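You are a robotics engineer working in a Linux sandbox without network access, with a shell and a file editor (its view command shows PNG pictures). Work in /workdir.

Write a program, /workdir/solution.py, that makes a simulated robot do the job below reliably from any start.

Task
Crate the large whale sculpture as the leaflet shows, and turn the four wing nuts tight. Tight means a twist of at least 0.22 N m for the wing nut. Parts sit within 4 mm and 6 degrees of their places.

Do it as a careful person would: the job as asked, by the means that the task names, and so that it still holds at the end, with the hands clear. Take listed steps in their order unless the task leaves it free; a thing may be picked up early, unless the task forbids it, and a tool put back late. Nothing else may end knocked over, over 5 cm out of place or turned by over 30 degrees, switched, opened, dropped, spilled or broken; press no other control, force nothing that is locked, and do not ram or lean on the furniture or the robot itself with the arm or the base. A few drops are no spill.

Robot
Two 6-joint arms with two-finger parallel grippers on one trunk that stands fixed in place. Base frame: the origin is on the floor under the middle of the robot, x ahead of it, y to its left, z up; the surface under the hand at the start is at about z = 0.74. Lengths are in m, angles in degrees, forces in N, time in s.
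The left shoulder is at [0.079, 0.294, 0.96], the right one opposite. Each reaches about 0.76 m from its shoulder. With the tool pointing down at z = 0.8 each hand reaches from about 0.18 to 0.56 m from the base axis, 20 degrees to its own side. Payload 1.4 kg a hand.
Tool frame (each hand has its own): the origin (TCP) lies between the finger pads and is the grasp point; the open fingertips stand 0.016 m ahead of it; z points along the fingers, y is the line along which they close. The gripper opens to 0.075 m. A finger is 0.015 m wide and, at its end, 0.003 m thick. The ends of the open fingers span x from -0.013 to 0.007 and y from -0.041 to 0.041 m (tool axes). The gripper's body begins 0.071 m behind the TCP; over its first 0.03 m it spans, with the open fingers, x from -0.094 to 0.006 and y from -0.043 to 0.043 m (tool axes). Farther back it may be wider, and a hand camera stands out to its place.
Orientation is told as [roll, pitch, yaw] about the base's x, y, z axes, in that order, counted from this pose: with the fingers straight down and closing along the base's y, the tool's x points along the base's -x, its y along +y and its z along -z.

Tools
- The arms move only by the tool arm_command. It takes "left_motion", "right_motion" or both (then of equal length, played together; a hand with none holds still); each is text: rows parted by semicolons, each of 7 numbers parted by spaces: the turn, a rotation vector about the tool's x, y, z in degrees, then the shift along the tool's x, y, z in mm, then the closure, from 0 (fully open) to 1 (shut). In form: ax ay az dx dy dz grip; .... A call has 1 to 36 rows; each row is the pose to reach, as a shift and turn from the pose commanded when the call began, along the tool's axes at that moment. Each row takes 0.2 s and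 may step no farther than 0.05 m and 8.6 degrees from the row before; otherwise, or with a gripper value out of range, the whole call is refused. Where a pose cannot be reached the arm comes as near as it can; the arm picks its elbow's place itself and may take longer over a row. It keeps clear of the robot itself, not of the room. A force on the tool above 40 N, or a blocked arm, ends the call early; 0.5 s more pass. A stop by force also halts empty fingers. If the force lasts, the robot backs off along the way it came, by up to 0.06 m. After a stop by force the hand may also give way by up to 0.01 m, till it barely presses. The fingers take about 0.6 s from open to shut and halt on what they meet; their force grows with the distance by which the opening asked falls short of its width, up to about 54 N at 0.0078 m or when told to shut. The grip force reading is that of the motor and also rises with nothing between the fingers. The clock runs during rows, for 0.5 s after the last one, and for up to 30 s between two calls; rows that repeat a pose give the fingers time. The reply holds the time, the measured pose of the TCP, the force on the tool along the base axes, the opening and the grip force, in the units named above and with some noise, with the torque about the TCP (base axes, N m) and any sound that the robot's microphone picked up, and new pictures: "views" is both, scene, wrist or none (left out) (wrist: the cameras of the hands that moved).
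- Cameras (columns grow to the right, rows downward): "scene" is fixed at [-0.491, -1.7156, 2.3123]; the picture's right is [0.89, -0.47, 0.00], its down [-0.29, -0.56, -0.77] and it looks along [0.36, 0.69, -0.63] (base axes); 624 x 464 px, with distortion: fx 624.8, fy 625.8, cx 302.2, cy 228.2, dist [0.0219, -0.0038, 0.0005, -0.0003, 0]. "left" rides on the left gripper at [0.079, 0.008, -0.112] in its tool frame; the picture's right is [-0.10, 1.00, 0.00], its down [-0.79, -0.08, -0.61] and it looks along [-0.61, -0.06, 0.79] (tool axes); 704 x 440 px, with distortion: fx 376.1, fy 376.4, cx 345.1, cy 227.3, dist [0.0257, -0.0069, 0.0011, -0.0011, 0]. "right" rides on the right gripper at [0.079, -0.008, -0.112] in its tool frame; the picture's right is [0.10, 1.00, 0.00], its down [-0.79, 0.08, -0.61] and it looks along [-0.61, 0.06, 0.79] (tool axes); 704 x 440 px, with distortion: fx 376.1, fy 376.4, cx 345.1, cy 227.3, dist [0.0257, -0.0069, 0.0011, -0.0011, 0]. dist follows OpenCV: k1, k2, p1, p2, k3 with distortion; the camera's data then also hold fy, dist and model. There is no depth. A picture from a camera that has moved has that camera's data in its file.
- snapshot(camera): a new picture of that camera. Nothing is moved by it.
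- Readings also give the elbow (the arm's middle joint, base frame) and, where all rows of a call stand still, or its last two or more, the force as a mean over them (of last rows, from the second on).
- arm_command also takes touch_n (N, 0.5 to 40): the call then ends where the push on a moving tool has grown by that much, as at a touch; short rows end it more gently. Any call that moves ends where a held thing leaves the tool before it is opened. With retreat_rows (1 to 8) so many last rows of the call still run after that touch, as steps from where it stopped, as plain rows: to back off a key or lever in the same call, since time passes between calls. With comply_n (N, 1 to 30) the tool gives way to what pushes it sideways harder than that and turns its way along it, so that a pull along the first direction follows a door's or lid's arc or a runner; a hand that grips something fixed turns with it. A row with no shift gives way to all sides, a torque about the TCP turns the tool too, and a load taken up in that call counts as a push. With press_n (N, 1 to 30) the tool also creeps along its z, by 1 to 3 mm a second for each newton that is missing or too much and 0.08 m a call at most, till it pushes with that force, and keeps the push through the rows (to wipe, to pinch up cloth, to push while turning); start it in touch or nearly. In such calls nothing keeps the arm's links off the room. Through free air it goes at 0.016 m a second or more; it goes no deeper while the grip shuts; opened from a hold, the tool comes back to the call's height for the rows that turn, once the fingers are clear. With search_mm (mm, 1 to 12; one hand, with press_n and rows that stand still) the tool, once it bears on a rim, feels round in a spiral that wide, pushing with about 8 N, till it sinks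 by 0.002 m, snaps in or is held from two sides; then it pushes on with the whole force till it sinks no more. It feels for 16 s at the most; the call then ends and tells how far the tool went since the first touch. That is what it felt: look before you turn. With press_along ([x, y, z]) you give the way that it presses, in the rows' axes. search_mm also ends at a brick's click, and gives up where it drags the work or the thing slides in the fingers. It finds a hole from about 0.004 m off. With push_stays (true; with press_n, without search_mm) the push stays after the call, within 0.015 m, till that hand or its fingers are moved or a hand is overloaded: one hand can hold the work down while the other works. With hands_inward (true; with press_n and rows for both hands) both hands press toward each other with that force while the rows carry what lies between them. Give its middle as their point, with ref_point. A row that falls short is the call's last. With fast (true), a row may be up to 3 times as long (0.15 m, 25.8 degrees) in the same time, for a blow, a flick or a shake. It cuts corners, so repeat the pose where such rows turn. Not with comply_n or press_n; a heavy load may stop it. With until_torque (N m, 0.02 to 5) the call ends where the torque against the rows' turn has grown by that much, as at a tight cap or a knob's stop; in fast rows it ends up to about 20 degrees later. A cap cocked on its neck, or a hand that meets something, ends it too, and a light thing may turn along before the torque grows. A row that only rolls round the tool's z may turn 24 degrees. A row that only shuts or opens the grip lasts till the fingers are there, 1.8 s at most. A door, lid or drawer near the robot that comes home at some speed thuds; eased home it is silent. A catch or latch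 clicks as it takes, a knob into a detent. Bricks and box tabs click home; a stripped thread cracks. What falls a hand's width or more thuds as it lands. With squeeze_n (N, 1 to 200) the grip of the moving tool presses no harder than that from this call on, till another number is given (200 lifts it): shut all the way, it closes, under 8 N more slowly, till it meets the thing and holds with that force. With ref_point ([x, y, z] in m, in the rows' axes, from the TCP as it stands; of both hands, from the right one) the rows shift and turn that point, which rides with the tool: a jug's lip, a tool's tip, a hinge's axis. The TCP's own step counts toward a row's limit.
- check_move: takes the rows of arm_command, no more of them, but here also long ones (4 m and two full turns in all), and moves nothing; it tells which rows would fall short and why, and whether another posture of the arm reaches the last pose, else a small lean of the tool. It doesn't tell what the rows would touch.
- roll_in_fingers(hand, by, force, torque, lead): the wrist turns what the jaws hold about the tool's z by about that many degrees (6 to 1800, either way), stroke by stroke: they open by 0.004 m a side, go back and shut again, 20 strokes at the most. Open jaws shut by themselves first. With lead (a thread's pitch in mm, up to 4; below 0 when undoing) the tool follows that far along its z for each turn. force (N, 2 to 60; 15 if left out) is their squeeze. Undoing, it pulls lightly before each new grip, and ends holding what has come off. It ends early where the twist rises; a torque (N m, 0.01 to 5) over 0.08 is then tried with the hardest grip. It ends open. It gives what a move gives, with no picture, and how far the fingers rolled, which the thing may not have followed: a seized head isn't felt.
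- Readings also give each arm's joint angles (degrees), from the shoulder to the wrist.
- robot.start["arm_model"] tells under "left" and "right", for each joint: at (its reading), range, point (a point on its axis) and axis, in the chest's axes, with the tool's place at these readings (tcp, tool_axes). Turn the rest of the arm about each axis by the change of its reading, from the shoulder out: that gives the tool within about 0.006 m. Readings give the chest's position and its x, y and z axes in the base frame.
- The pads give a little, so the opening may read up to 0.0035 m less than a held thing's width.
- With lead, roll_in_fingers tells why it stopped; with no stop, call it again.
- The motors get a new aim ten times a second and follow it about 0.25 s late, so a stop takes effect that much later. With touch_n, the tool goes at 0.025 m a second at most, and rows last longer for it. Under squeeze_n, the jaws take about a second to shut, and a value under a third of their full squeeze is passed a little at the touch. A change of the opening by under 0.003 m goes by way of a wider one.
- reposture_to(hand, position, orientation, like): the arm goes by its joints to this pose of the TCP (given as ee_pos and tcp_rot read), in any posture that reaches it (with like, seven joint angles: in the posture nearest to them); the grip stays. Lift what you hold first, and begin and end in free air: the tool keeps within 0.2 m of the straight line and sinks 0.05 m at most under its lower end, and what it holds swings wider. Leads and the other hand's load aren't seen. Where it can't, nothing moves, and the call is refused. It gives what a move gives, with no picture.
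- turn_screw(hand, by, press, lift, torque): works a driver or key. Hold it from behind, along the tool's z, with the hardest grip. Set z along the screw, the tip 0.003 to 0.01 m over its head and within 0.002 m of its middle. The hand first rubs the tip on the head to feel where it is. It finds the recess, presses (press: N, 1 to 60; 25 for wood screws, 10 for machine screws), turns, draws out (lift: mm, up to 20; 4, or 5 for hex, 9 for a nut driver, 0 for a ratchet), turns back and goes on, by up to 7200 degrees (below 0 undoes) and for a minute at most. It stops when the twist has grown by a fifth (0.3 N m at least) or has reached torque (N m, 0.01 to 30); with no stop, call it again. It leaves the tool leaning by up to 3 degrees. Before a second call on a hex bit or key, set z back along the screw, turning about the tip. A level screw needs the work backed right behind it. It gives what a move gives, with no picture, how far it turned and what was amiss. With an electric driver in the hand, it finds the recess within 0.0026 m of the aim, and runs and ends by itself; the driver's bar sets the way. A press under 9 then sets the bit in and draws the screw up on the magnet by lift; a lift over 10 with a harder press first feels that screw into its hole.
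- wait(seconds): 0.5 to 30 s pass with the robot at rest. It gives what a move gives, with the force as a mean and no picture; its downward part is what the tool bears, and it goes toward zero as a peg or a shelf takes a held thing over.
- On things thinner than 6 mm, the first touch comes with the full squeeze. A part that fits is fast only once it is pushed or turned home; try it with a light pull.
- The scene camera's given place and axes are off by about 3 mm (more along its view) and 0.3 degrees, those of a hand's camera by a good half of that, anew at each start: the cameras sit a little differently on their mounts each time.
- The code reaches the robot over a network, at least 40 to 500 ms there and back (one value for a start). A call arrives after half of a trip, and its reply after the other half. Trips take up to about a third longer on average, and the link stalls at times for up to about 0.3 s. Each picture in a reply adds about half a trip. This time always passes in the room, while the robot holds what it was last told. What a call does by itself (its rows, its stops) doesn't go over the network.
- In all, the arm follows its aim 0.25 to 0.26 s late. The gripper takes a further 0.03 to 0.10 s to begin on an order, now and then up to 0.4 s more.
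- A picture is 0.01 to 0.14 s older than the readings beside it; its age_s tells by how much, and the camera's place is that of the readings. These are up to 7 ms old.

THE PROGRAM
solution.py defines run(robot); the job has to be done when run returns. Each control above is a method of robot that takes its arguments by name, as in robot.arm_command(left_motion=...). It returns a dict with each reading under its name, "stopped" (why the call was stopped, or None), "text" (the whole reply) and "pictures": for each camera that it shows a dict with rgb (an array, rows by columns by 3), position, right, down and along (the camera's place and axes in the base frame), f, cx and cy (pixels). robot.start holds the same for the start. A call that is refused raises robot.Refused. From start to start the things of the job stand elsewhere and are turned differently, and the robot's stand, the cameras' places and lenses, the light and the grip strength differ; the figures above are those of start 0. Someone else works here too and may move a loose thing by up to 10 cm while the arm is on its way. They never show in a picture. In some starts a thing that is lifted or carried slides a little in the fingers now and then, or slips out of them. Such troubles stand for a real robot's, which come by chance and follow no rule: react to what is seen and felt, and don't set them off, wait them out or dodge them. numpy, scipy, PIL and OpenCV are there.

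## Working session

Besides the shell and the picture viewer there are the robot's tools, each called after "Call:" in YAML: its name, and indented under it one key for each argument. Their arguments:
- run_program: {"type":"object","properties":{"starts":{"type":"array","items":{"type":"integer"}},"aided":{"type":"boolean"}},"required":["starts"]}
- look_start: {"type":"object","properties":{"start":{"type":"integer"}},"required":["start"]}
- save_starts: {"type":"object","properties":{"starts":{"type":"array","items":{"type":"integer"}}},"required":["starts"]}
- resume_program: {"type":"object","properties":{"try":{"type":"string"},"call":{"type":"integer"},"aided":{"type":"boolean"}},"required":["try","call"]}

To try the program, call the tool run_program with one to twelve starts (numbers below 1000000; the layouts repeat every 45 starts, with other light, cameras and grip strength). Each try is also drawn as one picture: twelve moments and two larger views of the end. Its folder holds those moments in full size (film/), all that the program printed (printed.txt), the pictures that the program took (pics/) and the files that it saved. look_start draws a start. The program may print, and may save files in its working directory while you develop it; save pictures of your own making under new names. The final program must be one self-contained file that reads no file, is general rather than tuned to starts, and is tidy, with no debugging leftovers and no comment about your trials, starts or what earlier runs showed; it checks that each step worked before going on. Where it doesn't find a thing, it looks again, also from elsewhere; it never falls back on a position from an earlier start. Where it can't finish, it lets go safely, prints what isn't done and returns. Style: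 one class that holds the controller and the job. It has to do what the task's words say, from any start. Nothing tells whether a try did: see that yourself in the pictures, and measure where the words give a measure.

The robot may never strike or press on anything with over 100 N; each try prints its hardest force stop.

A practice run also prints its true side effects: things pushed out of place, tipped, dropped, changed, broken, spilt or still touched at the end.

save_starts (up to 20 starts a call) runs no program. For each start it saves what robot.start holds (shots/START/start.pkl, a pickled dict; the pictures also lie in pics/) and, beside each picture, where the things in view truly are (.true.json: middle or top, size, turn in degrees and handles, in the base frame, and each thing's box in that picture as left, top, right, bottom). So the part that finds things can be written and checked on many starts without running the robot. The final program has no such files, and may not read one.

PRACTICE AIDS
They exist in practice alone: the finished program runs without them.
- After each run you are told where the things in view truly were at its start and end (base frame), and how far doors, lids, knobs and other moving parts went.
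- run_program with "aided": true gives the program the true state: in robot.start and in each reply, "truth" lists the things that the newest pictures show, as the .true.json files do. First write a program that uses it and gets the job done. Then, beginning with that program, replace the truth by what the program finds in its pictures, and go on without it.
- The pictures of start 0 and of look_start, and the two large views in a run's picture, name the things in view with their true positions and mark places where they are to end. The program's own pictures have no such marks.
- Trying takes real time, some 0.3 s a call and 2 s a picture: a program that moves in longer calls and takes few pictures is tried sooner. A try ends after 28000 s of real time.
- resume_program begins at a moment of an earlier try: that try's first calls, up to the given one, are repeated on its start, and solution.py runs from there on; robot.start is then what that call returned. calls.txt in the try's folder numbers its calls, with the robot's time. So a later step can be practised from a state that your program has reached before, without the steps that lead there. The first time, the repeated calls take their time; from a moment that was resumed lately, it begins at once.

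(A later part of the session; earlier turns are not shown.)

```bash
cd /workdir && cat src/h_plan.py
```

```text
    # ------------------------------------------------------------ choosing grasps

    def reach_costs(self, arm, tools, rise, care):
        """How awkward it is to hold something at these tool poses, to lift it by rise and to back off from it.
        With more care, postures near the ends of the joints' range cost more."""
        costs = np.full(tools.shape[:-2], np.inf)
        wrists = apply(tools, (-0.044, 0, -0.1663))
        some = ((tools[..., 2, 2] < 0.1) & (apply(tools, (0.083, 0, -0.118))[..., 2] > (TABLE + 15) * MM)
                & (norm(wrists - self.frames(arm)[0][:3, 3]) < 0.62))
        some[some] = np.isfinite(strain(joints_for(arm.side, inv(self.root(arm)) @ tools[some]), -12))
        if some.any():
            rise = np.broadcast_to(rise, some.shape)[some]
            poses = np.array([tools[some], shifted(tools[some], np.outer(rise, EZ)), tools[some] @ pose(EZ * -STANDOFF)])
            postures = self.readings_for(arm, poses)
            twisted = np.abs(postures - postures[0]).max((0, 2)) > 60 * DEG
            worst = strain(postures).max(0)
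            costs[some] = np.where(twisted, np.inf, worst + care * worst ** 2 + 0.5 * (1 + tools[some][:, 2, 2]))
        return costs

    def room_costs(self, arm, tools, openings, rise, scenery):
        """How tight it is for the hand at these tool poses, on the way to them and on the way up from them."""
        poses = [tools @ pose(EZ * -back) for back in np.linspace(0, STANDOFF, 4)]
        poses += [shifted(tools, np.outer(rise * up, EZ)) for up in np.linspace(0, 1, 2 + int(rise.max() / 0.02))[1:]]
        openings = openings - np.where(np.arange(len(poses)) < 4, 0, PLAY)[:, None]
        gaps = self.clearance(arm, self.readings_for(arm, np.array(poses)), openings, scenery, beside=PARKED).min(0)
        return np.where(gaps > 1 * MM, 2 * np.maximum(1 - gaps / (8 * MM), 0) ** 2, np.inf)

    def make_table(self, thing, arms, tools, openings, rise, extra, care=1):
        """Choices of a tool pose, in rows and columns; the room for the hand is checked only for the promising ones."""
        arms, openings, rise, extra = (np.broadcast_to(a, tools.shape[:2]) for a in (arms, openings, rise, extra))
        table = Record(thing=thing, arms=arms, tools=tools, openings=openings, rise=rise, costs=extra.copy(),
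                       checked=np.zeros(arms.shape, bool))
        for a, arm in enumerate(self.arms):
            own = (arms == a) & np.isfinite(extra)
            table.costs[own] += self.reach_costs(arm, tools[own], rise[own], care)
        return table

    def cheapest(self, tables, extra=0.0, without=()):
        """The column for which the tables' best rows cost the least together: that cost, the column and those rows."""
        while True:
            totals = extra + sum(table.costs.min(0) for table in tables)
            columns = np.argsort(totals)[:min(30, np.isfinite(totals).sum())]
            if not len(columns):
                return np.inf, 0, [0] * len(tables)
            rows = [table.costs[:, columns].argmin(0) for table in tables]
            if all(table.checked[row[0], columns[0]] for table, row in zip(tables, rows)):
                return totals[columns[0]], columns[0], [row[0] for row in rows]
            for table, row in zip(tables, rows):
                self.check_room(table, row, columns, without)

    def check_room(self, table, rows, columns, without=()):
        for a, arm in enumerate(self.arms):
            own = (table.arms[rows, columns] == a) & ~table.checked[rows, columns]
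            at = rows[own], columns[own]
            if own.any():
                scenery = self.obstacles(table.thing, *without)
                table.costs[at] += self.room_costs(arm, table.tools[at], table.openings[at], table.rise[at], scenery)
                table.checked[at] = True

    def lift_of(self, thing):
        """How far straight up a thing has to be taken to be free."""
        shape, heights = thing.part.shape, np.arange(5, 140, 5) * MM
        points = apply(self.where(thing), np.vstack([shape.edges[::4, :3], shape.tubes[::4, :3]])) + heights[:, None, None] * EZ
        near = gaps_to(self.scenery(thing), points, 0.0, 5 * MM).min(1) < 4 * MM
        return max(20 * MM, heights[near].max(initial=0) + 8 * MM)

    def ways_out(self, thing):
        """The table for picking a thing up: a row for each skew, a column for each arm and grasp."""
        part, tools, openings, extra = thing.part, [], [], []
        for skew in part.skews:
            G = pose(part.pinches, turn(skew)) @ shifted(part.grasps, -part.pinches)
            opening = np.minimum(part.widths + PLAY + norm(skew) * 0.045, OPEN)
            middles, radii = spread_hand(self.right.balls, opening - 0.5 * PLAY)
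            clear = (gaps_to([(part.shape, pose())], apply(G, middles), radii, 1 * MM).min(1) > 0) | (norm(skew) == 0)
            turned = thing.T @ G @ inv(part.grasps)
            if norm(skew) and abs(thing.T[2, :3] @ unit(skew)) > 0.9:
                corners = apply(turned[clear], part.shape.edges[::12, :3])
                clear[clear] = gaps_to(self.obstacles(thing), corners, 0.0, 5 * MM).min(1, initial=1.0) > 2 * MM
            tools.append(thing.T @ G)
            openings.append(opening)
            extra.append(np.where(clear, norm(skew) * 5 + (norm(skew) > 0), np.inf))
        return self.make_table(thing, np.repeat([0, 1], len(part.grasps)), np.tile(tools, (1, 2, 1, 1)), np.tile(openings, 2),
                               self.lift_of(thing), np.tile(extra + part.costs, 2))

    def ways_in(self, thing, seat):
        """The table for putting a thing in its seat: a row for each way round and each pose at which it may be let go."""
        part = thing.part
        turns = about(2, np.arange(0, 180, 15) * DEG) if part is self.kit.nut else [pose()]
        ends = [Record(way=T @ twin, drop=drop, lean=lean) for drop, lean in seat.releases for T in turns for twin in part.twins]
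        targets = np.array([self.in_mouth(seat.T, seat, end.drop - seat.rise, end.lean) @ end.way for end in ends])
        drops, leans = np.array([[[end.drop], [abs(end.lean)]] for end in ends]).transpose(1, 0, 2)
        extra = drops / (20 * MM) + (drops > 0) + leans / (3 * DEG) + np.tile(np.where(part.rough, np.inf, part.costs), 2)
        table = self.make_table(thing, np.repeat([0, 1], len(part.grasps)), np.tile(targets[:, None] @ part.grasps, (1, 2, 1, 1)),
                                np.tile(part.widths + PLAY, 2), seat.rise - drops + 8 * MM, extra, care=8)
        table.ends = ends
        return table

    @staticmethod
    def in_mouth(T, seat, height, lean):
        """The pose of a part whose seat is at T, at a height over the seat's mouth and leaning on its rim."""
        return shifted(T, EZ * seat.rise) @ about(0, lean) @ pose(EZ * height)

    def make_move(self, cost, out, column, **goal):
        """A move that picks a thing up and takes it to a seat, to a spot or to the other hand."""
        row = np.where(out.checked, out.costs, np.inf)[:, column].argmin()
        return Record(cost=cost, thing=out.thing, arm=self.arms[out.arms[row, column]], opening=out.openings[row, column],
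                      reach=inv(out.thing.T) @ out.tools[row, column], grasp=column % len(out.thing.part.grasps),
                      lift=out.rise[row, column], **{"seat": None, "spot": None, "meeting": None, **goal})

    def move_to_seat(self, out, seat, way):
        cost, column, rows = self.cheapest([out, way])
        return self.make_move(cost, out, column, seat=seat, end=way.ends[rows[1]])

    def spots(self, thing):
        """Poses at which the thing could stand for a while, with the cost of each."""
        shape = thing.part.shape
        places = grid(np.array([(self.bench[0, 0] + 0.04, -0.42), (0.2, 0.46)]), 25 * MM, TABLE * MM)
        tries = shifted(about(2, np.arange(0, 360, 15) * DEG), places[:, None]).reshape(-1, 4, 4)
        skin = np.vstack([shape.core[:10], shape.edges[::1 + len(shape.edges) // 40, :3]])
        for points in (skin[:4], skin):
            points = apply(tries, points)
            gaps = np.minimum(gaps_to([(self.room, pose()), *self.obstacles(thing)], points, 0.0, 30 * MM),
                              points[..., 0] - self.bench[0, 0] - 10 * MM).min(1)
            tries, gaps = tries[gaps > 10 * MM], gaps[gaps > 10 * MM]
        return tries, 1 - gaps / (30 * MM)

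    def good_columns(self, table, count=12):
        """For each arm, some well-differing columns of a table that have room for the hand."""
        columns = np.flatnonzero(np.isfinite(table.costs.min(0)))
        for _ in range(3):
            self.check_room(table, table.costs[:, columns].argmin(0), columns)
        costs, grasps = np.where(table.checked, table.costs, np.inf).min(0), table.thing.part.grasps
        return [a * len(grasps) + k for a, own in enumerate(costs.reshape(2, -1)) for k in varied(grasps, own, count)]

    def move_to_spot(self, out, ways, firsts=None, shun=None):
        """The first of two moves to the seats of ways, with the thing put down between them.
        With no ways: a move to where it is easy to reach, and out of the way of the point shun."""
        thing, part = out.thing, out.thing.part
        spots, extra = self.spots(thing)
        firsts = firsts or self.good_columns(out)
        halves = [[(column, np.where(out.checked, out.costs, np.inf)[:, column].min()) for column in firsts],
                  [(column, way.costs[:, column].min()) for way in ways for column in self.good_columns(way, 8)]]
        if not ways:
            halves.pop()
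            extra = extra + 8 * np.min([norm(spots[:, :2, 3] - self.frames(arm)[0][:2, 3]) for arm in self.arms], 0)
        if shun is not None:
            extra = extra + np.where(norm(spots[:, :3, 3] - shun) < 0.22, np.inf, 0)
        if not all(halves) or not len(spots):
            return Record(cost=np.inf)
        tables = []
        for half in halves:
            columns, costs = map(np.array, zip(*half))
            arms, grasps = np.divmod(columns, len(part.grasps))
            tables.append(self.make_table(thing, arms[:, None], spots @ part.grasps[grasps, None], part.widths[grasps, None] + 2 * PLAY,
                                          20 * MM, (costs + 0.5 * part.costs[grasps])[:, None]))
        cost, spot, rows = self.cheapest(tables, extra)
        return self.make_move(cost + (9 if self.is_slat(part) else 3), out, firsts[rows[0]], spot=spots[spot])

    def move_by_hands(self, out, seats, ways):
        """A move in which one hand picks a thing up and passes it to the other, which takes it to one of the seats."""
        part, count = out.thing.part, len(out.thing.part.grasps)
        firsts = np.array(self.good_columns(out, 14), int)
        seconds = [(k, column) for k, way in enumerate(ways) for column in self.good_columns(way, 28)]
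        if not len(firsts) or not seconds:
            return Record(cost=np.inf)
        columns, meetings = np.r_[firsts, [column for _, column in seconds]], self.meetings(part)
        own = np.r_[np.where(out.checked, out.costs, np.inf).min(0)[firsts], [ways[k].costs[:, c].min() for k, c in seconds]]
        arms, grasps = np.divmod(columns, count)
        costs = own[:, None] + self.make_table(out.thing, arms[:, None], meetings @ part.grasps[grasps, None], 0.0, 0.0, 0.0).costs
        options = []
        for i in range(len(firsts)):
            for j in np.flatnonzero(arms != arms[i]):
                if j >= len(firsts) and np.isfinite(totals := costs[i] + costs[j]).any():
                    options += [(totals[m], i, j, m) for m in np.argsort(totals)[:2] if np.isfinite(totals[m])]
        apart = {}
        for cost, i, j, m in sorted(options):
            giver, taker = self.arms[arms[i]], self.arms[arms[j]]
            if (i, j) not in apart:
                apart[i, j] = self.hands_apart(part, giver, grasps[i], grasps[j])
            if apart[i, j]:
                q, p = (self.readings_for(arm, meetings[m] @ part.grasps[grasps[k]]) for arm, k in ((giver, i), (taker, j)))
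                if min(self.clearance(giver, q, 0.02, self.obstacles(), beside=p),
                       self.clearance(taker, p, 0.02, self.obstacles(), beside=q)) > -12 * MM:
                    k, column = seconds[j - len(firsts)]
                    return self.make_move(cost + 3, out, firsts[i], meeting=meetings[m], second=grasps[j], seat=seats[k],
                                          end=ways[k].ends[ways[k].costs[:, column].argmin()])
        return Record(cost=np.inf)

    def meetings(self, part):
        """Poses of a part, in the air before the robot, at which it could pass from hand to hand."""
        turns = Rotation.random(700, random_state=0).as_matrix()
        middle = np.mean([self.frames(arm)[0][:3, 3] for arm in self.arms], 0) * (1, 1, 0)
        return np.concatenate([pose(middle + place - turns @ part.shape.middle, turns)
                               for place in ((0.28, 0, 0.19), (0.28, 0.09, 0.17), (0.36, 0.03, 0.22))])

    def hands_apart(self, part, giver, first, second):
        """Whether two hands can hold a part by these grasps together, and each come and go while the other holds it."""
        hands = []
        for arm, k in ((giver, first), (self.other(giver), second)):
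            middles, radii = spread_hand(arm.balls, part.widths[k] + np.array([0, PLAY, PLAY]))
            hands.append((apply(part.grasps[k] @ pose(np.outer((0, 0.3, 1), EZ) * -STANDOFF), middles), radii))
        (a, ra), (b, rb) = hands
        wanted = (ra + np.where(ra > 7 * MM, 6, 2) * MM)[:, None] + rb + np.where(rb > 7 * MM, 6, 2) * MM
        return all((cdist(a[i], b[j]) > wanted).all() for i, j in ((0, 0), (0, 1), (0, 2), (1, 0), (2, 0)))

    def spot_for(self, arm):
        """A pose on the bench at which the arm can stand the thing that it holds."""
        thing = arm.held
        spots, extra = self.spots(thing)
        spots = np.concatenate([spots @ twin for twin in thing.part.twins])
        table = self.make_table(thing, int(arm is self.right), self.tool_for(arm, spots)[None], thing.width + 2 * PLAY, 20 * MM, 0.0)
        far = 4 * norm(spots[:, :2, 3] - self.frames(arm)[0][:2, 3]) + norm(spots[:, :3, 3] - self.where(thing)[:3, 3])
        cost, spot, _ = self.cheapest([table], np.tile(extra, len(thing.part.twins)) + far)
        if not np.isfinite(cost):
            raise RuntimeError("there is no room to put the " + thing.part.name + " down")
        return spots[spot]

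    def move_blocker(self, thing):
        """A move that takes away a loose neighbour which keeps the hands from the thing."""
        for other in sorted(self.things, key=lambda other: norm(other.T[:3, 3] - thing.T[:3, 3]))[1:5]:
            if len(other.part.grasps) and not other.seat and np.isfinite(self.cheapest([self.ways_out(thing)], 0, [other])[0]):
                move = self.move_to_spot(self.ways_out(other), [], shun=thing.T[:3, 3])
                if np.isfinite(move.cost):
                    return move
        return Record(cost=np.inf)

    def plan(self, seats):
        """The next move toward filling these seats, which all take the same part."""
        loose = [thing for thing in self.of_kind(seats[0].part) if not thing.seat]
        outs, ways = [self.ways_out(thing) for thing in loose], [self.ways_in(loose[0], seat) for seat in seats]
        moves = [[self.move_to_seat(out, seat, way) for seat, way in zip(seats, ways)] for out in outs]
        pairs = zip(*linear_sum_assignment([[min(move.cost, 9) for move in row] for row in moves]))
        best = min((moves[i][j] for i, j in pairs), key=lambda move: move.cost - 4 * (move.seat.T[0, 3] > 0))
        if self.is_slat(seats[0].part) and best.cost > 8:
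            best = min([best] + [self.move_by_hands(out, seats, ways) for out in outs], key=lambda move: move.cost)
        if best.cost > 6:
            best = min([best] + [self.move_to_spot(out, ways) for out in outs], key=lambda move: move.cost)
        for out in outs:
            if not np.isfinite(best.cost) and any(np.isfinite(way.costs.min()) for way in ways):
                best = self.move_to_spot(out, []) if np.isfinite(self.cheapest([out])[0]) else self.move_blocker(out.thing)
        best.outs, best.ways = outs, ways
        return best

    def plan_ahead(self, seats, later):
        """A move, if one is needed, that fetches a part of a later step before these seats are filled and bar the way to it."""
        ghosts = [(seat.part.shape, seat.T) for seat in seats]
        for seat in {id(seat.part): seat for seat in later}.values():
            for thing in [thing for thing in self.of_kind(seat.part) if not thing.seat and not thing.lost]:
                out = self.ways_out(thing)
                if np.isfinite(self.cheapest([out])[0]):
                    firsts = self.good_columns(out)
                    try:
                        self.ghosts = ghosts
                        if not np.isfinite(self.cheapest([self.ways_out(thing)])[0]):
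                            self.ghosts = [(other.part.shape, other.T) for step in self.steps.values() for other in step
                                           if not other.done and not among(other.part, (seat.part, self.kit.nut))]
                            move = self.move_to_spot(out, [self.ways_in(thing, seat)], firsts)
                            if np.isfinite(move.cost):
                                return move
                    finally:
                        self.ghosts = []
        return None
```

```bash
cd /workdir && cat src/i_carry.py
```

```text
    # ------------------------------------------------------------ picking up

    def loosen(self, thing, cov):
        """Widens the filter's doubt about a thing that may have moved."""
        self.P[thing.at:thing.at + 6, thing.at:thing.at + 6] += cov

    @staticmethod
    def slipping(thing, shift_mm, turn_deg):
        """The covariance of a held thing's sliding between the pads."""
        A = adjoint(inv(thing.T) @ pose(apply(thing.T, thing.pinch)))
        return A @ spread(np.array([1, 0.1, 1]) * shift_mm, np.array([0.1, 1, 0.1]) * turn_deg) @ A.T

    def look(self, arm, thing):
        """Takes a picture and corrects the filter by the base and by what is seated near the thing."""
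        view = self.picture(arm)
        self.track(view, self.base)
        marks = [t for t in self.things if t.seat and among(t.part, (self.kit.post, self.kit.lid)) and t is not thing]
        for mark in sorted(marks, key=lambda t: norm(t.T[:3, 3] - self.where(thing)[:3, 3]))[:2]:
            self.track(view, mark)
        return view

    def search(self, views, thing, cov, guesses=(), likely=None):
        """Searches the views widely for a thing, round where it is thought to be and round other guesses; likely is a pose
        that stands unless another is clearly better. The filter follows the outcome; tells whether that is a sure find."""
        shape, others, fits = thing.part.shape, self.scenery(thing), []
        for view in views:
            view.T = self.tool(view.arm) @ view.arm.mount
        masks = [view.free & 1 - self.cover(view, thing) for view in views]

        def fit_near(T, cov, searches):
            starts = [climb(lambda tries, blur: self.support(views, shape, tries, blur, masks), T, cov * size, blurs)[0]
                      for size, blurs in searches]
            found = [fit_shape(views, shape, T, cov, others, (3, 2, 2), start) for start in [T, *starts]]
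            for fit in found:
                step = offset(T, fit.T)
                fit.merit = fit.share * fit.seen / (fit.seen + 10) - 0.005 * step @ np.linalg.solve(cov, step)
            return found

        if likely is not None:
            snug = spread(thing.part.snug[:3], thing.part.snug[3:])
            favourite = max(fit_near(likely, snug, [(1, (2, 1))]), key=lambda fit: fit.merit)
            favourite.merit += 0.1
            fits.append(favourite)
        cov = cov + spread(0.3, 0.1)
        for T in [self.where(thing), *guesses] if not fits or favourite.merit < 0.95 else ():
            fits += [fit for fit in fit_near(T, cov, ((0.2, (4, 2, 1)), (1, (8, 4, 2, 1)), (1, (4, 2, 1))))
                     if gaps_to(others, apply(fit.T, shape.edges[::2, :3]), 0.0, 1 * MM).min() > -2.2 * MM]
        best = max(fits, key=lambda fit: fit.merit, default=Record(share=0.0))
        self.note(views[0].arm, "search %s" % ["%.2f/%.0f" % (f.share, f.seen) for f in fits[:1] + [best] if f.share], np.zeros(0))
        favoured = likely is not None and best is favourite
        if best.share < (0.52 if favoured else 0.6) or best.seen < 10:
            return False
        self.reset(thing, inv(self.tool(thing.arm)) @ best.T if thing.arm else best.T, snug if favoured else cov, thing.arm)
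        return favoured or self.agree([self.track(view, thing, start=self.where(thing)) for view in views])

    @staticmethod
    def agree(fits):
        """Whether some view has found the thing and none that shows it well has failed to."""
        return any(fit.found for fit in fits) and all(fit.share > 0.68 or fit.seen < 25 for fit in fits)

    def check_bench(self, view, but):
        """Marks the loose things that ought to be in the view and are not."""
        for thing in self.things:
            if len(thing.part.grasps) and thing is not but and not thing.seat and not thing.arm:
                if norm(thing.T[:3, 3] - view.T[:3, 3]) < 0.35:
                    fit = self.track(view, thing)
                    thing.lost = not fit.found if fit.found or fit.seen > 40 and fit.share < 0.4 else thing.lost

    def pick(self, move):
        """Comes to the thing in two looks, grips it and lifts it."""
        arm, thing, part = move.arm, move.thing, move.thing.part
        first = thing.T
        self.make_room(arm, self.readings_for(arm, np.array([shifted(first @ move.reach, EZ * up) for up in (0, move.lift)])))
        near = first @ move.reach @ pose(EZ * -STANDOFF)
        far = self.readings_for(arm, shifted(near @ pose(np.outer((-0.05, -0.025, 0), EZ)), EZ * 0.04))
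        for q in far[np.isfinite(strain(far)) & (self.clearance(arm, far, OPEN, self.obstacles()) > 15 * MM)][:1]:
            self.travel(arm, q, OPEN)
            view = self.look(arm, thing)
            self.loosen(thing, self.resting(thing.T, 1, 1))
            fit = self.track(view, thing)
            self.check_bench(view, thing)
            thing.lost = not fit.found and fit.seen > 10
            if any(t.lost and norm(t.T[:3, 3] - first[:3, 3]) < 0.2 for t in self.things):
                raise RuntimeError("something near the " + part.name + " has moved")
        self.travel(arm, self.readings_for(arm, thing.T @ move.reach @ pose(EZ * -STANDOFF)), move.opening)
        view = self.look(arm, thing)
        self.loosen(thing, self.resting(thing.T, 0.3, 0.3))
        thing.lost = not self.track(view, thing).found
        if thing.lost:
            raise RuntimeError("the " + part.name + " is not where it was")
        goal = thing.T @ move.reach
        self.settle(arm, goal @ pose(EZ * -STANDOFF), 2.5 * MM, tries=1)
        if self.slide(arm, goal, 10 * MM) or self.settle(arm, goal, 0.8 * MM, tries=2) > 5 * MM:
            self.slide(arm, goal @ pose(EZ * -STANDOFF))
            thing.lost = True
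            raise RuntimeError("the hand met something on its way to the " + part.name)
        seen = inv(self.tool(arm)) @ thing.T
        self.set_opening(arm, 0.0)
        self.claim(arm, thing, move.grasp)
        self.check_width(arm)
        self.slide(arm, shifted(self.tool(arm), EZ * move.lift), 12 * MM)
        if arm.width > thing.width + 2 * MM:
            self.reset(thing, seen, spread(1.5, 5), arm)
            raise RuntimeError("the " + part.name + " sits askew in the fingers")
        self.check_hold(arm, 1.0, 2.0)

    def claim(self, arm, thing, k):
        """The shut fingers are taken to have squared the thing between them."""
        part, seen = thing.part, inv(self.tool(arm)) @ self.where(thing)
        planned, thing.pinch, thing.width = inv(part.grasps[k]), part.pinches[k], part.widths[k]
        shift = (apply(seen, thing.pinch) - apply(planned, thing.pinch)) * (1, 0, 1)
        thing.seat, arm.held = None, thing
        self.reset(thing, shifted(planned, shift), spread(0.4, 0.6), arm)
        self.loosen(thing, self.slipping(thing, 0.6, 1.0))

    def hand_over(self, giver, meeting, k):
        """Holds the thing out at the meeting pose, where the other hand takes it by its grasp k."""
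        taker, thing = self.other(giver), giver.held
        grasp, width = thing.part.grasps[k], thing.part.widths[k]
        self.park(taker)
        self.travel(giver, self.readings_for(giver, self.tool_for(giver, meeting)))
        self.check_hold(giver, 1.5, 3.0)
        self.travel(taker, self.readings_for(taker, self.where(thing) @ grasp @ pose(EZ * -1.5 * STANDOFF)), width + 1.3 * PLAY)
        for back in (0.7 * STANDOFF, 0):
            self.check_hold(giver, 0.3, 0.5, [giver, taker])
            self.slide(taker, self.where(thing) @ grasp @ pose(EZ * -back), 8 * MM)
        self.settle(taker, self.where(thing) @ grasp, 1 * MM, tries=2)
        self.set_opening(taker, 0.0)
        if not 0.75 * width - 2 * MM < taker.width < width + 2 * MM:
            self.set_opening(taker, width + 2 * PLAY)
            self.back_off(taker)
            raise RuntimeError("the " + taker.name + " hand did not get hold of the " + thing.part.name)
        giver.held = None
        self.claim(taker, thing, k)
        self.set_opening(giver, giver.width + 1.2 * PLAY)
        self.back_off(giver, 1.5 * STANDOFF)
        self.check_hold(taker, 1.5, 3.0, [giver, taker])

    def check_width(self, arm):
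        if arm.width < arm.held.width * 0.75 - 2 * MM:
            thing = self.drop_claim(arm)
            thing.lost = True
            raise RuntimeError("the " + thing.part.name + " is not in the fingers")

    def check_hold(self, arm, shift_mm, turn_deg, cameras=None):
        """Makes sure that the arm still holds its thing, and sees how it now sits in the fingers."""
        thing, views = arm.held, [self.look(camera, arm.held) for camera in cameras or [arm]]
        self.check_width(arm)
        self.loosen(thing, self.slipping(thing, shift_mm, turn_deg))
        return self.agree([self.track(view, thing) for view in views]) or self.search(views, thing, self.slipping(thing, 4, 8))

    def drop_claim(self, arm):
        """The thing that the arm held is taken to stay where it is now."""
        thing, T = arm.held, self.where(arm.held)
        arm.held = None
        self.reset(thing, T, spread(1.0, 1.0))
        return thing

    # ------------------------------------------------------------ putting down

    @staticmethod
    def tool_for(arm, T):
        """The tool's pose that puts the held thing at T."""
        return T @ inv(arm.held.T)

    def post_helper(self, arm, T, tools):
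        """Brings the other hand's camera to where it sees the held thing at T from the side, clear of these tool poses.
        Gives the arms whose cameras then show the thing."""
        helper, shape, beside = self.other(arm), arm.held.part.shape, self.readings_for(arm, tools)
        points = apply(T, shape.middle + (shape.half + 2 * MM) * CUBE)
        points[:, 2] = np.clip(points[:, 2], points[:, 2].min() + 6 * MM, points[:, 2].min() + 30 * MM)
        own = unit(points.mean(0) - apply(tools[-1], arm.mount[:3, 3]))
        goal = None if arm.held.part is self.kit.nut else self.vantage(
            helper, points, (0.2, 0.25, 0.31, 0.38, 0.46),
            lambda sights: 1.5 * (sights @ own) ** 2 + 3 * (sights[:, 2] + 0.55) ** 2, np.vstack([arm.q, beside]))
        if goal is None:
            self.make_room(arm, beside)
            return [arm]
        if norm(goal - helper.q) > 0:
            self.travel(helper, goal, 0.0)
        return [helper, arm]

    def is_slat(self, part):
        return among(part, (self.kit.long, self.kit.short))

    def true_seat(self, seat):
        """A slat's place is between the grooves of its two posts, as they stand."""
        if not self.is_slat(seat.part):
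            return seat.T
        ends = []
        for sign in (-1, 1):
            end = apply(seat.T, EX * sign * seat.part.shape.half[0])
            post = min(self.of_kind(self.kit.post), key=lambda t: norm(t.T[:2, 3] - end[:2]))
            grooves = apply(post.T, np.array([(x, y, z) for x, y in ((11, 0), (0, 11)) for z in (0, 95)]) * MM)
            ends.append(min(grooves, key=lambda p: norm(p - (*end[:2], POST_TOP * MM))))
        along = ends[1] - ends[0]
        return pose((*np.mean(ends, 0)[:2], seat.T[2, 3]), turn(EZ * np.arctan2(along[1], along[0])))

    def bear(self, arm, poses, points, forces):
        """Takes the held thing through poses, one a row, while it bears with forces on these points of each row."""
        tools = self.tool_for(arm, poses)
        torques = np.cross(points - tools[:, None, :3, 3], forces)
        if self.drive(arm, self.readings_for(arm, tools), push=np.c_[forces.sum(1), torques.sum(1)]):
            raise RuntimeError("the " + arm.name + " arm was stopped with the " + arm.held.part.name)

    def bear_down(self, arm, poses, forces):
        self.bear(arm, poses, apply(poses, arm.held.part.shape.middle)[:, None], np.outer(forces, -EZ)[:, None])

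    def misses(self, thing, seat, way):
        """Where the two ends of a held thing's foot are, relative to their places in the mouth of its seat."""
        ends = np.outer((-1, 1), EX) * (seat.part.shape.half[0] if seat.part is not self.kit.nut else 3 * MM)
        return apply(inv(self.in_mouth(self.true_seat(seat), seat, 0, 0)) @ self.where(thing) @ inv(way), ends) - ends

    def lift_out(self, arm, seat, way):
        self.slide(arm, shifted(self.tool(arm), EZ * max(8 * MM - self.misses(arm.held, seat, way)[:, 2].min(), 0)), 6 * MM)

    def dip_rows(self, seat, end, corner):
        """The poses in which a part goes into its seat by this lower corner first, and the points and forces with which it bears."""
        sx, sy = corner
        keys = np.cumsum(DIP[:, 0])
        rows = np.stack([np.interp(np.arange(keys[-1] + 1), keys, column) for column in DIP[:, 1:].T], 1)
        heights, gaps, short, share = np.maximum(rows[:, :2] * MM, -seat.rise), rows[:, 2:4] * MM, rows[:, 4] * MM, rows[:, 5]
        corners = seat.part.shape.half * [(sx, sy, 0), (-sx, sy, 0)]
        length = norm(corners[0] - corners[1])
        T = (about(2, sx * sy * np.diff(gaps)[:, 0] / length) @ about(1, sx * np.diff(heights)[:, 0] / length)
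             @ about(0, -sy * ROLL * share + end.lean * (1 - share)))
        T = shifted(T, corners[0] + np.c_[-sx * short, -sy * gaps[:, 0], heights[:, 0]] - apply(T, corners[0]))
        mouth = self.in_mouth(self.true_seat(seat), seat, 0, 0)
        forces = np.insert(rows[:, 6:], 3, 0, 1).reshape(-1, 2, 3) * (sx, sy, -1) @ mouth[:3, :3].T
        return mouth @ T @ end.way, apply(mouth @ T, corners), forces

    def dip_corners(self, arm, seat, end):
        """The corners by which the arm can bring its part into the seat, the handiest first."""
        corners, costs = [(sx, sy) for sx in (1, -1) for sy in (1, -1) if sy * end.lean <= 0], []
        for corner in corners:
            poses, points, _ = self.dip_rows(seat, end, corner)
            postures = self.readings_for(arm, self.tool_for(arm, poses[:-3:3]))
            gap = self.clearance(arm, postures, arm.width, self.obstacles(), beside=PARKED).min()
            lever = norm(points[0, 0] - apply(poses[0], arm.held.pinch))
            costs.append(strain(postures, -90).max() + max(6 - gap / MM, 0) / 3 + 5 * lever)
        return [corners[k] for k in np.argsort(costs) if costs[k] < min(costs) + 1.5]

    def dip(self, arm, seat, end, cameras, corners):
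        """Feeds a flat part into its seat. The joints stick and slip by more than its play, so it is tipped, set in by one
        corner and pushed against the seat's walls, and only then righted."""
        thing, depth = arm.held, min(0.66 * seat.rise, 6 * MM)
        for attempt in range(8):
            poses, points, forces = self.dip_rows(seat, end, corners[attempt % len(corners)])
            if attempt:
                self.lift_out(arm, seat, end.way)
                self.slide(arm, self.tool_for(arm, shifted(poses[0], EZ * 4 * MM)), 8 * MM)
                self.check_hold(arm, 0.5, 1.0, cameras)
            levers = norm((points - apply(poses, thing.pinch)[:, None]) * (1, 1, 0))
            forces[..., 2] *= np.minimum(1, 0.09 / levers)
            self.bear(arm, poses, points, forces)
            self.note(arm, "felt", self.misses(thing, seat, end.way))
            self.check_hold(arm, 0.5, 1.0, cameras)
            miss = self.misses(thing, seat, end.way)
            self.note(arm, "dip %s" % (corners[attempt % len(corners)],), miss)
            if (miss[:, 2] < -depth).all() and (np.abs(miss[:, :2]) < 3.5 * MM).all():
                return
        raise RuntimeError("the " + thing.part.name + " does not go into its place")

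    def peck(self, arm, seat, way, cameras):
        """Sets a part lightly on its rods, again and again and round about the aim, till it goes on."""
        thing, lead, mouth = arm.held, np.zeros(3), self.in_mouth(seat.T, seat, 0, 0)
        shares = np.array([0, 0, 0.2, 0.4, 0.6, 0.75, 0.9, 1, 1])
        for attempt in range(25):
            miss = self.misses(thing, seat, way)
            self.note(arm, "peck", miss)
            if (miss[:, 2] < -1.8 * MM).all() and (np.abs(miss[:, :2]) < 3.5 * MM).all():
                return
            if not attempt or np.abs(miss[:, :2]).max() > 8 * MM:
                if attempt:
                    self.lift_out(arm, seat, way)
                self.slide(arm, self.tool_for(arm, shifted(mouth @ way, EZ * 5 * MM)), 6 * MM)
                self.check_hold(arm, 0.15, 0.15, cameras)
                miss, lead = self.misses(thing, seat, way), np.zeros(3)
            aside = turn(EZ * 2.4 * attempt) @ EX * 0.3 * MM * np.sqrt(max(attempt - 2, 0) % 14)
            poses = mouth @ pose(aside + lead + np.outer(4 - 7 * shares, EZ) * MM) @ way
            poses[0] = shifted(self.where(thing), EZ * max(3 * MM - miss[:, 2].min(), 0))
            self.bear_down(arm, poses, np.clip(2.5 * shares - 1.5, 0, 1) * 3)
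            if self.misses(thing, seat, way)[:, 2].mean() < -1.5 * MM or attempt % 3 == 2:
                self.check_hold(arm, 0.5, 1.0, cameras)
            lead = np.clip(lead - 0.35 * (self.misses(thing, seat, way).mean(0) - aside) * (1, 1, 0), -3 * MM, 3 * MM)
        raise RuntimeError("the " + thing.part.name + " does not go into its place")

    def note(self, *arguments):
        pass

    def let_go(self, arm, play=0.7 * PLAY):
        """Opens the fingers a little and draws them back."""
        self.set_opening(arm, arm.held.width + play)
        self.drop_claim(arm)
        self.back_off(arm)

    def back_off(self, arm, far=STANDOFF):
        path = self.line(arm, self.tool(arm) @ pose(EZ * -far))
        self.follow(arm, path, 10 * MM)
        self.arrive(arm, path[-1])

    def put_in(self, arm, seat, end):
        """Carries the held thing to its seat and lets it go there."""
        thing, way, middle = arm.held, end.way, seat.part.shape.middle
        corners = self.dip_corners(arm, seat, end) if self.is_slat(seat.part) or seat.part is self.kit.cradle else None
        above = shifted(self.dip_rows(seat, end, corners[0])[0][0], EZ * 6 * MM) if corners else shifted(seat.T @ way, EZ * (seat.rise + 12 * MM))
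        hover, low = self.tool_for(arm, above), self.tool_for(arm, self.in_mouth(seat.T, seat, end.drop - seat.rise, end.lean) @ way)
        cameras = self.post_helper(arm, shifted(seat.T @ way, EZ * seat.rise), np.array([low, low @ pose(EZ * -STANDOFF), hover]))
        self.travel(arm, self.readings_for(arm, hover))
        cameras = [camera for camera in cameras if camera is arm or not self.parked(camera)]
        self.check_hold(arm, 1.5, 3.0, cameras)
        if seat.part is self.kit.whale:
            self.slide(arm, self.tool_for(arm, shifted(seat.T, EZ * 6 * MM)), 6 * MM)
            self.check_hold(arm, 0.3, 0.5, cameras)
        elif corners:
            self.dip(arm, seat, end, cameras, corners)
        else:
            self.peck(arm, seat, way, cameras)
        top = (apply(self.where(thing), middle) - apply(seat.T, middle))[2]
        heights = np.r_[np.linspace(top, end.drop, 2 + int(abs(top - end.drop) / (5 * MM)))[1:], [end.drop] * 4]
        poses = np.array([self.in_mouth(self.true_seat(seat), seat, height - seat.rise, end.lean) @ way for height in heights])
        self.bear_down(arm, poses, np.r_[np.zeros(len(heights) - 4), 1.5, 3, 3, 0] * (end.drop == 0))
        self.note(arm, "bottom", offset(poses[-1], self.where(thing)).reshape(2, 3) * [[1], [MM / DEG]])
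        if seat.part is self.kit.nut:
            way = self.start_thread(arm, seat, way)
        self.let_go(arm)
        self.confirm(thing, seat, way, cameras)

    def confirm(self, thing, seat, way, cameras):
        """Sees where a thing that was let go has come to rest, and counts its seat as filled if that is the place."""
        for other in self.of_kind(self.kit.post) if self.is_slat(thing.part) else ():
            self.loosen(other, spread(0.3, 0.5))
        for other in [None, *self.arms]:
            if other and not self.look_at(other, apply(seat.T, seat.part.shape.middle + seat.part.shape.half * CUBE), (0.25, 0.32, 0.4)):
                continue
            views = [self.look(camera, thing) for camera in ([other] if other else cameras)]
            place = self.true_seat(seat) @ way
            hung = [shifted(place, EZ * height) for height in np.arange(0, (thing.T - place)[2, 3] - 6 * MM, 15 * MM)]
            thing.lost = not self.search(views, thing, spread(2.0, 3.0), hung or [place], place)
            self.note(cameras[-1], "left", offset(place, thing.T).reshape(2, 3) * [[1], [MM / DEG]])
            if not thing.lost and self.sits(thing, seat):
                self.reset(thing, thing.T, spread(0.3, 0.3))
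                thing.seat, seat.thing = seat, thing
                return

    def sits(self, thing, seat):
        """Whether the thing is at the seat's place, in any of its poses that look alike."""
        part, T = thing.part, thing.T
        if part is self.kit.nut:
            return norm(T[:2, 3] - seat.T[:2, 3]) < 2.5 * MM and T[2, 3] < seat.T[2, 3] + 2.5 * MM and T[2, 2] > 0.97
        turned = min(norm(offset(seat.T @ twin, T)[3:]) for twin in part.twins)
        return norm(apply(T, part.shape.middle) - apply(seat.T, part.shape.middle)) < 3.2 * MM and turned < seat.slant

    def put_down(self, arm, spot):
        """Stands the held thing on the bench."""
        thing = arm.held
        self.travel(arm, self.readings_for(arm, self.tool_for(arm, shifted(spot, EZ * 18 * MM))))
        self.check_hold(arm, 1.5, 3.0)
        self.bear_down(arm, shifted(spot, np.outer((14, 9, 5, 2, 0, 0, 0, 0, 0), EZ) * MM), (0, 0, 0, 0, 0.5, 1.5, 2, 2, 0.5))
        self.note(arm, "down", offset(spot, self.where(thing)).reshape(2, 3) * [[1], [MM / DEG]])
        self.let_go(arm, 2 * PLAY)
        self.reset(thing, pose((*thing.T[:2, 3], spot[2, 3]), spot[:3, :3]), self.resting(spot, 2, 2))
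        thing.lost = not self.track(self.look(arm, thing), thing).found

    def carry(self, move):
        arm = move.arm
        self.pick(move)
        if move.meeting is not None:
            self.hand_over(arm, move.meeting, move.second)
            arm = self.other(arm)
        if move.seat:
            self.put_in(arm, move.seat, move.end)
        else:
            self.put_down(arm, move.spot)
```

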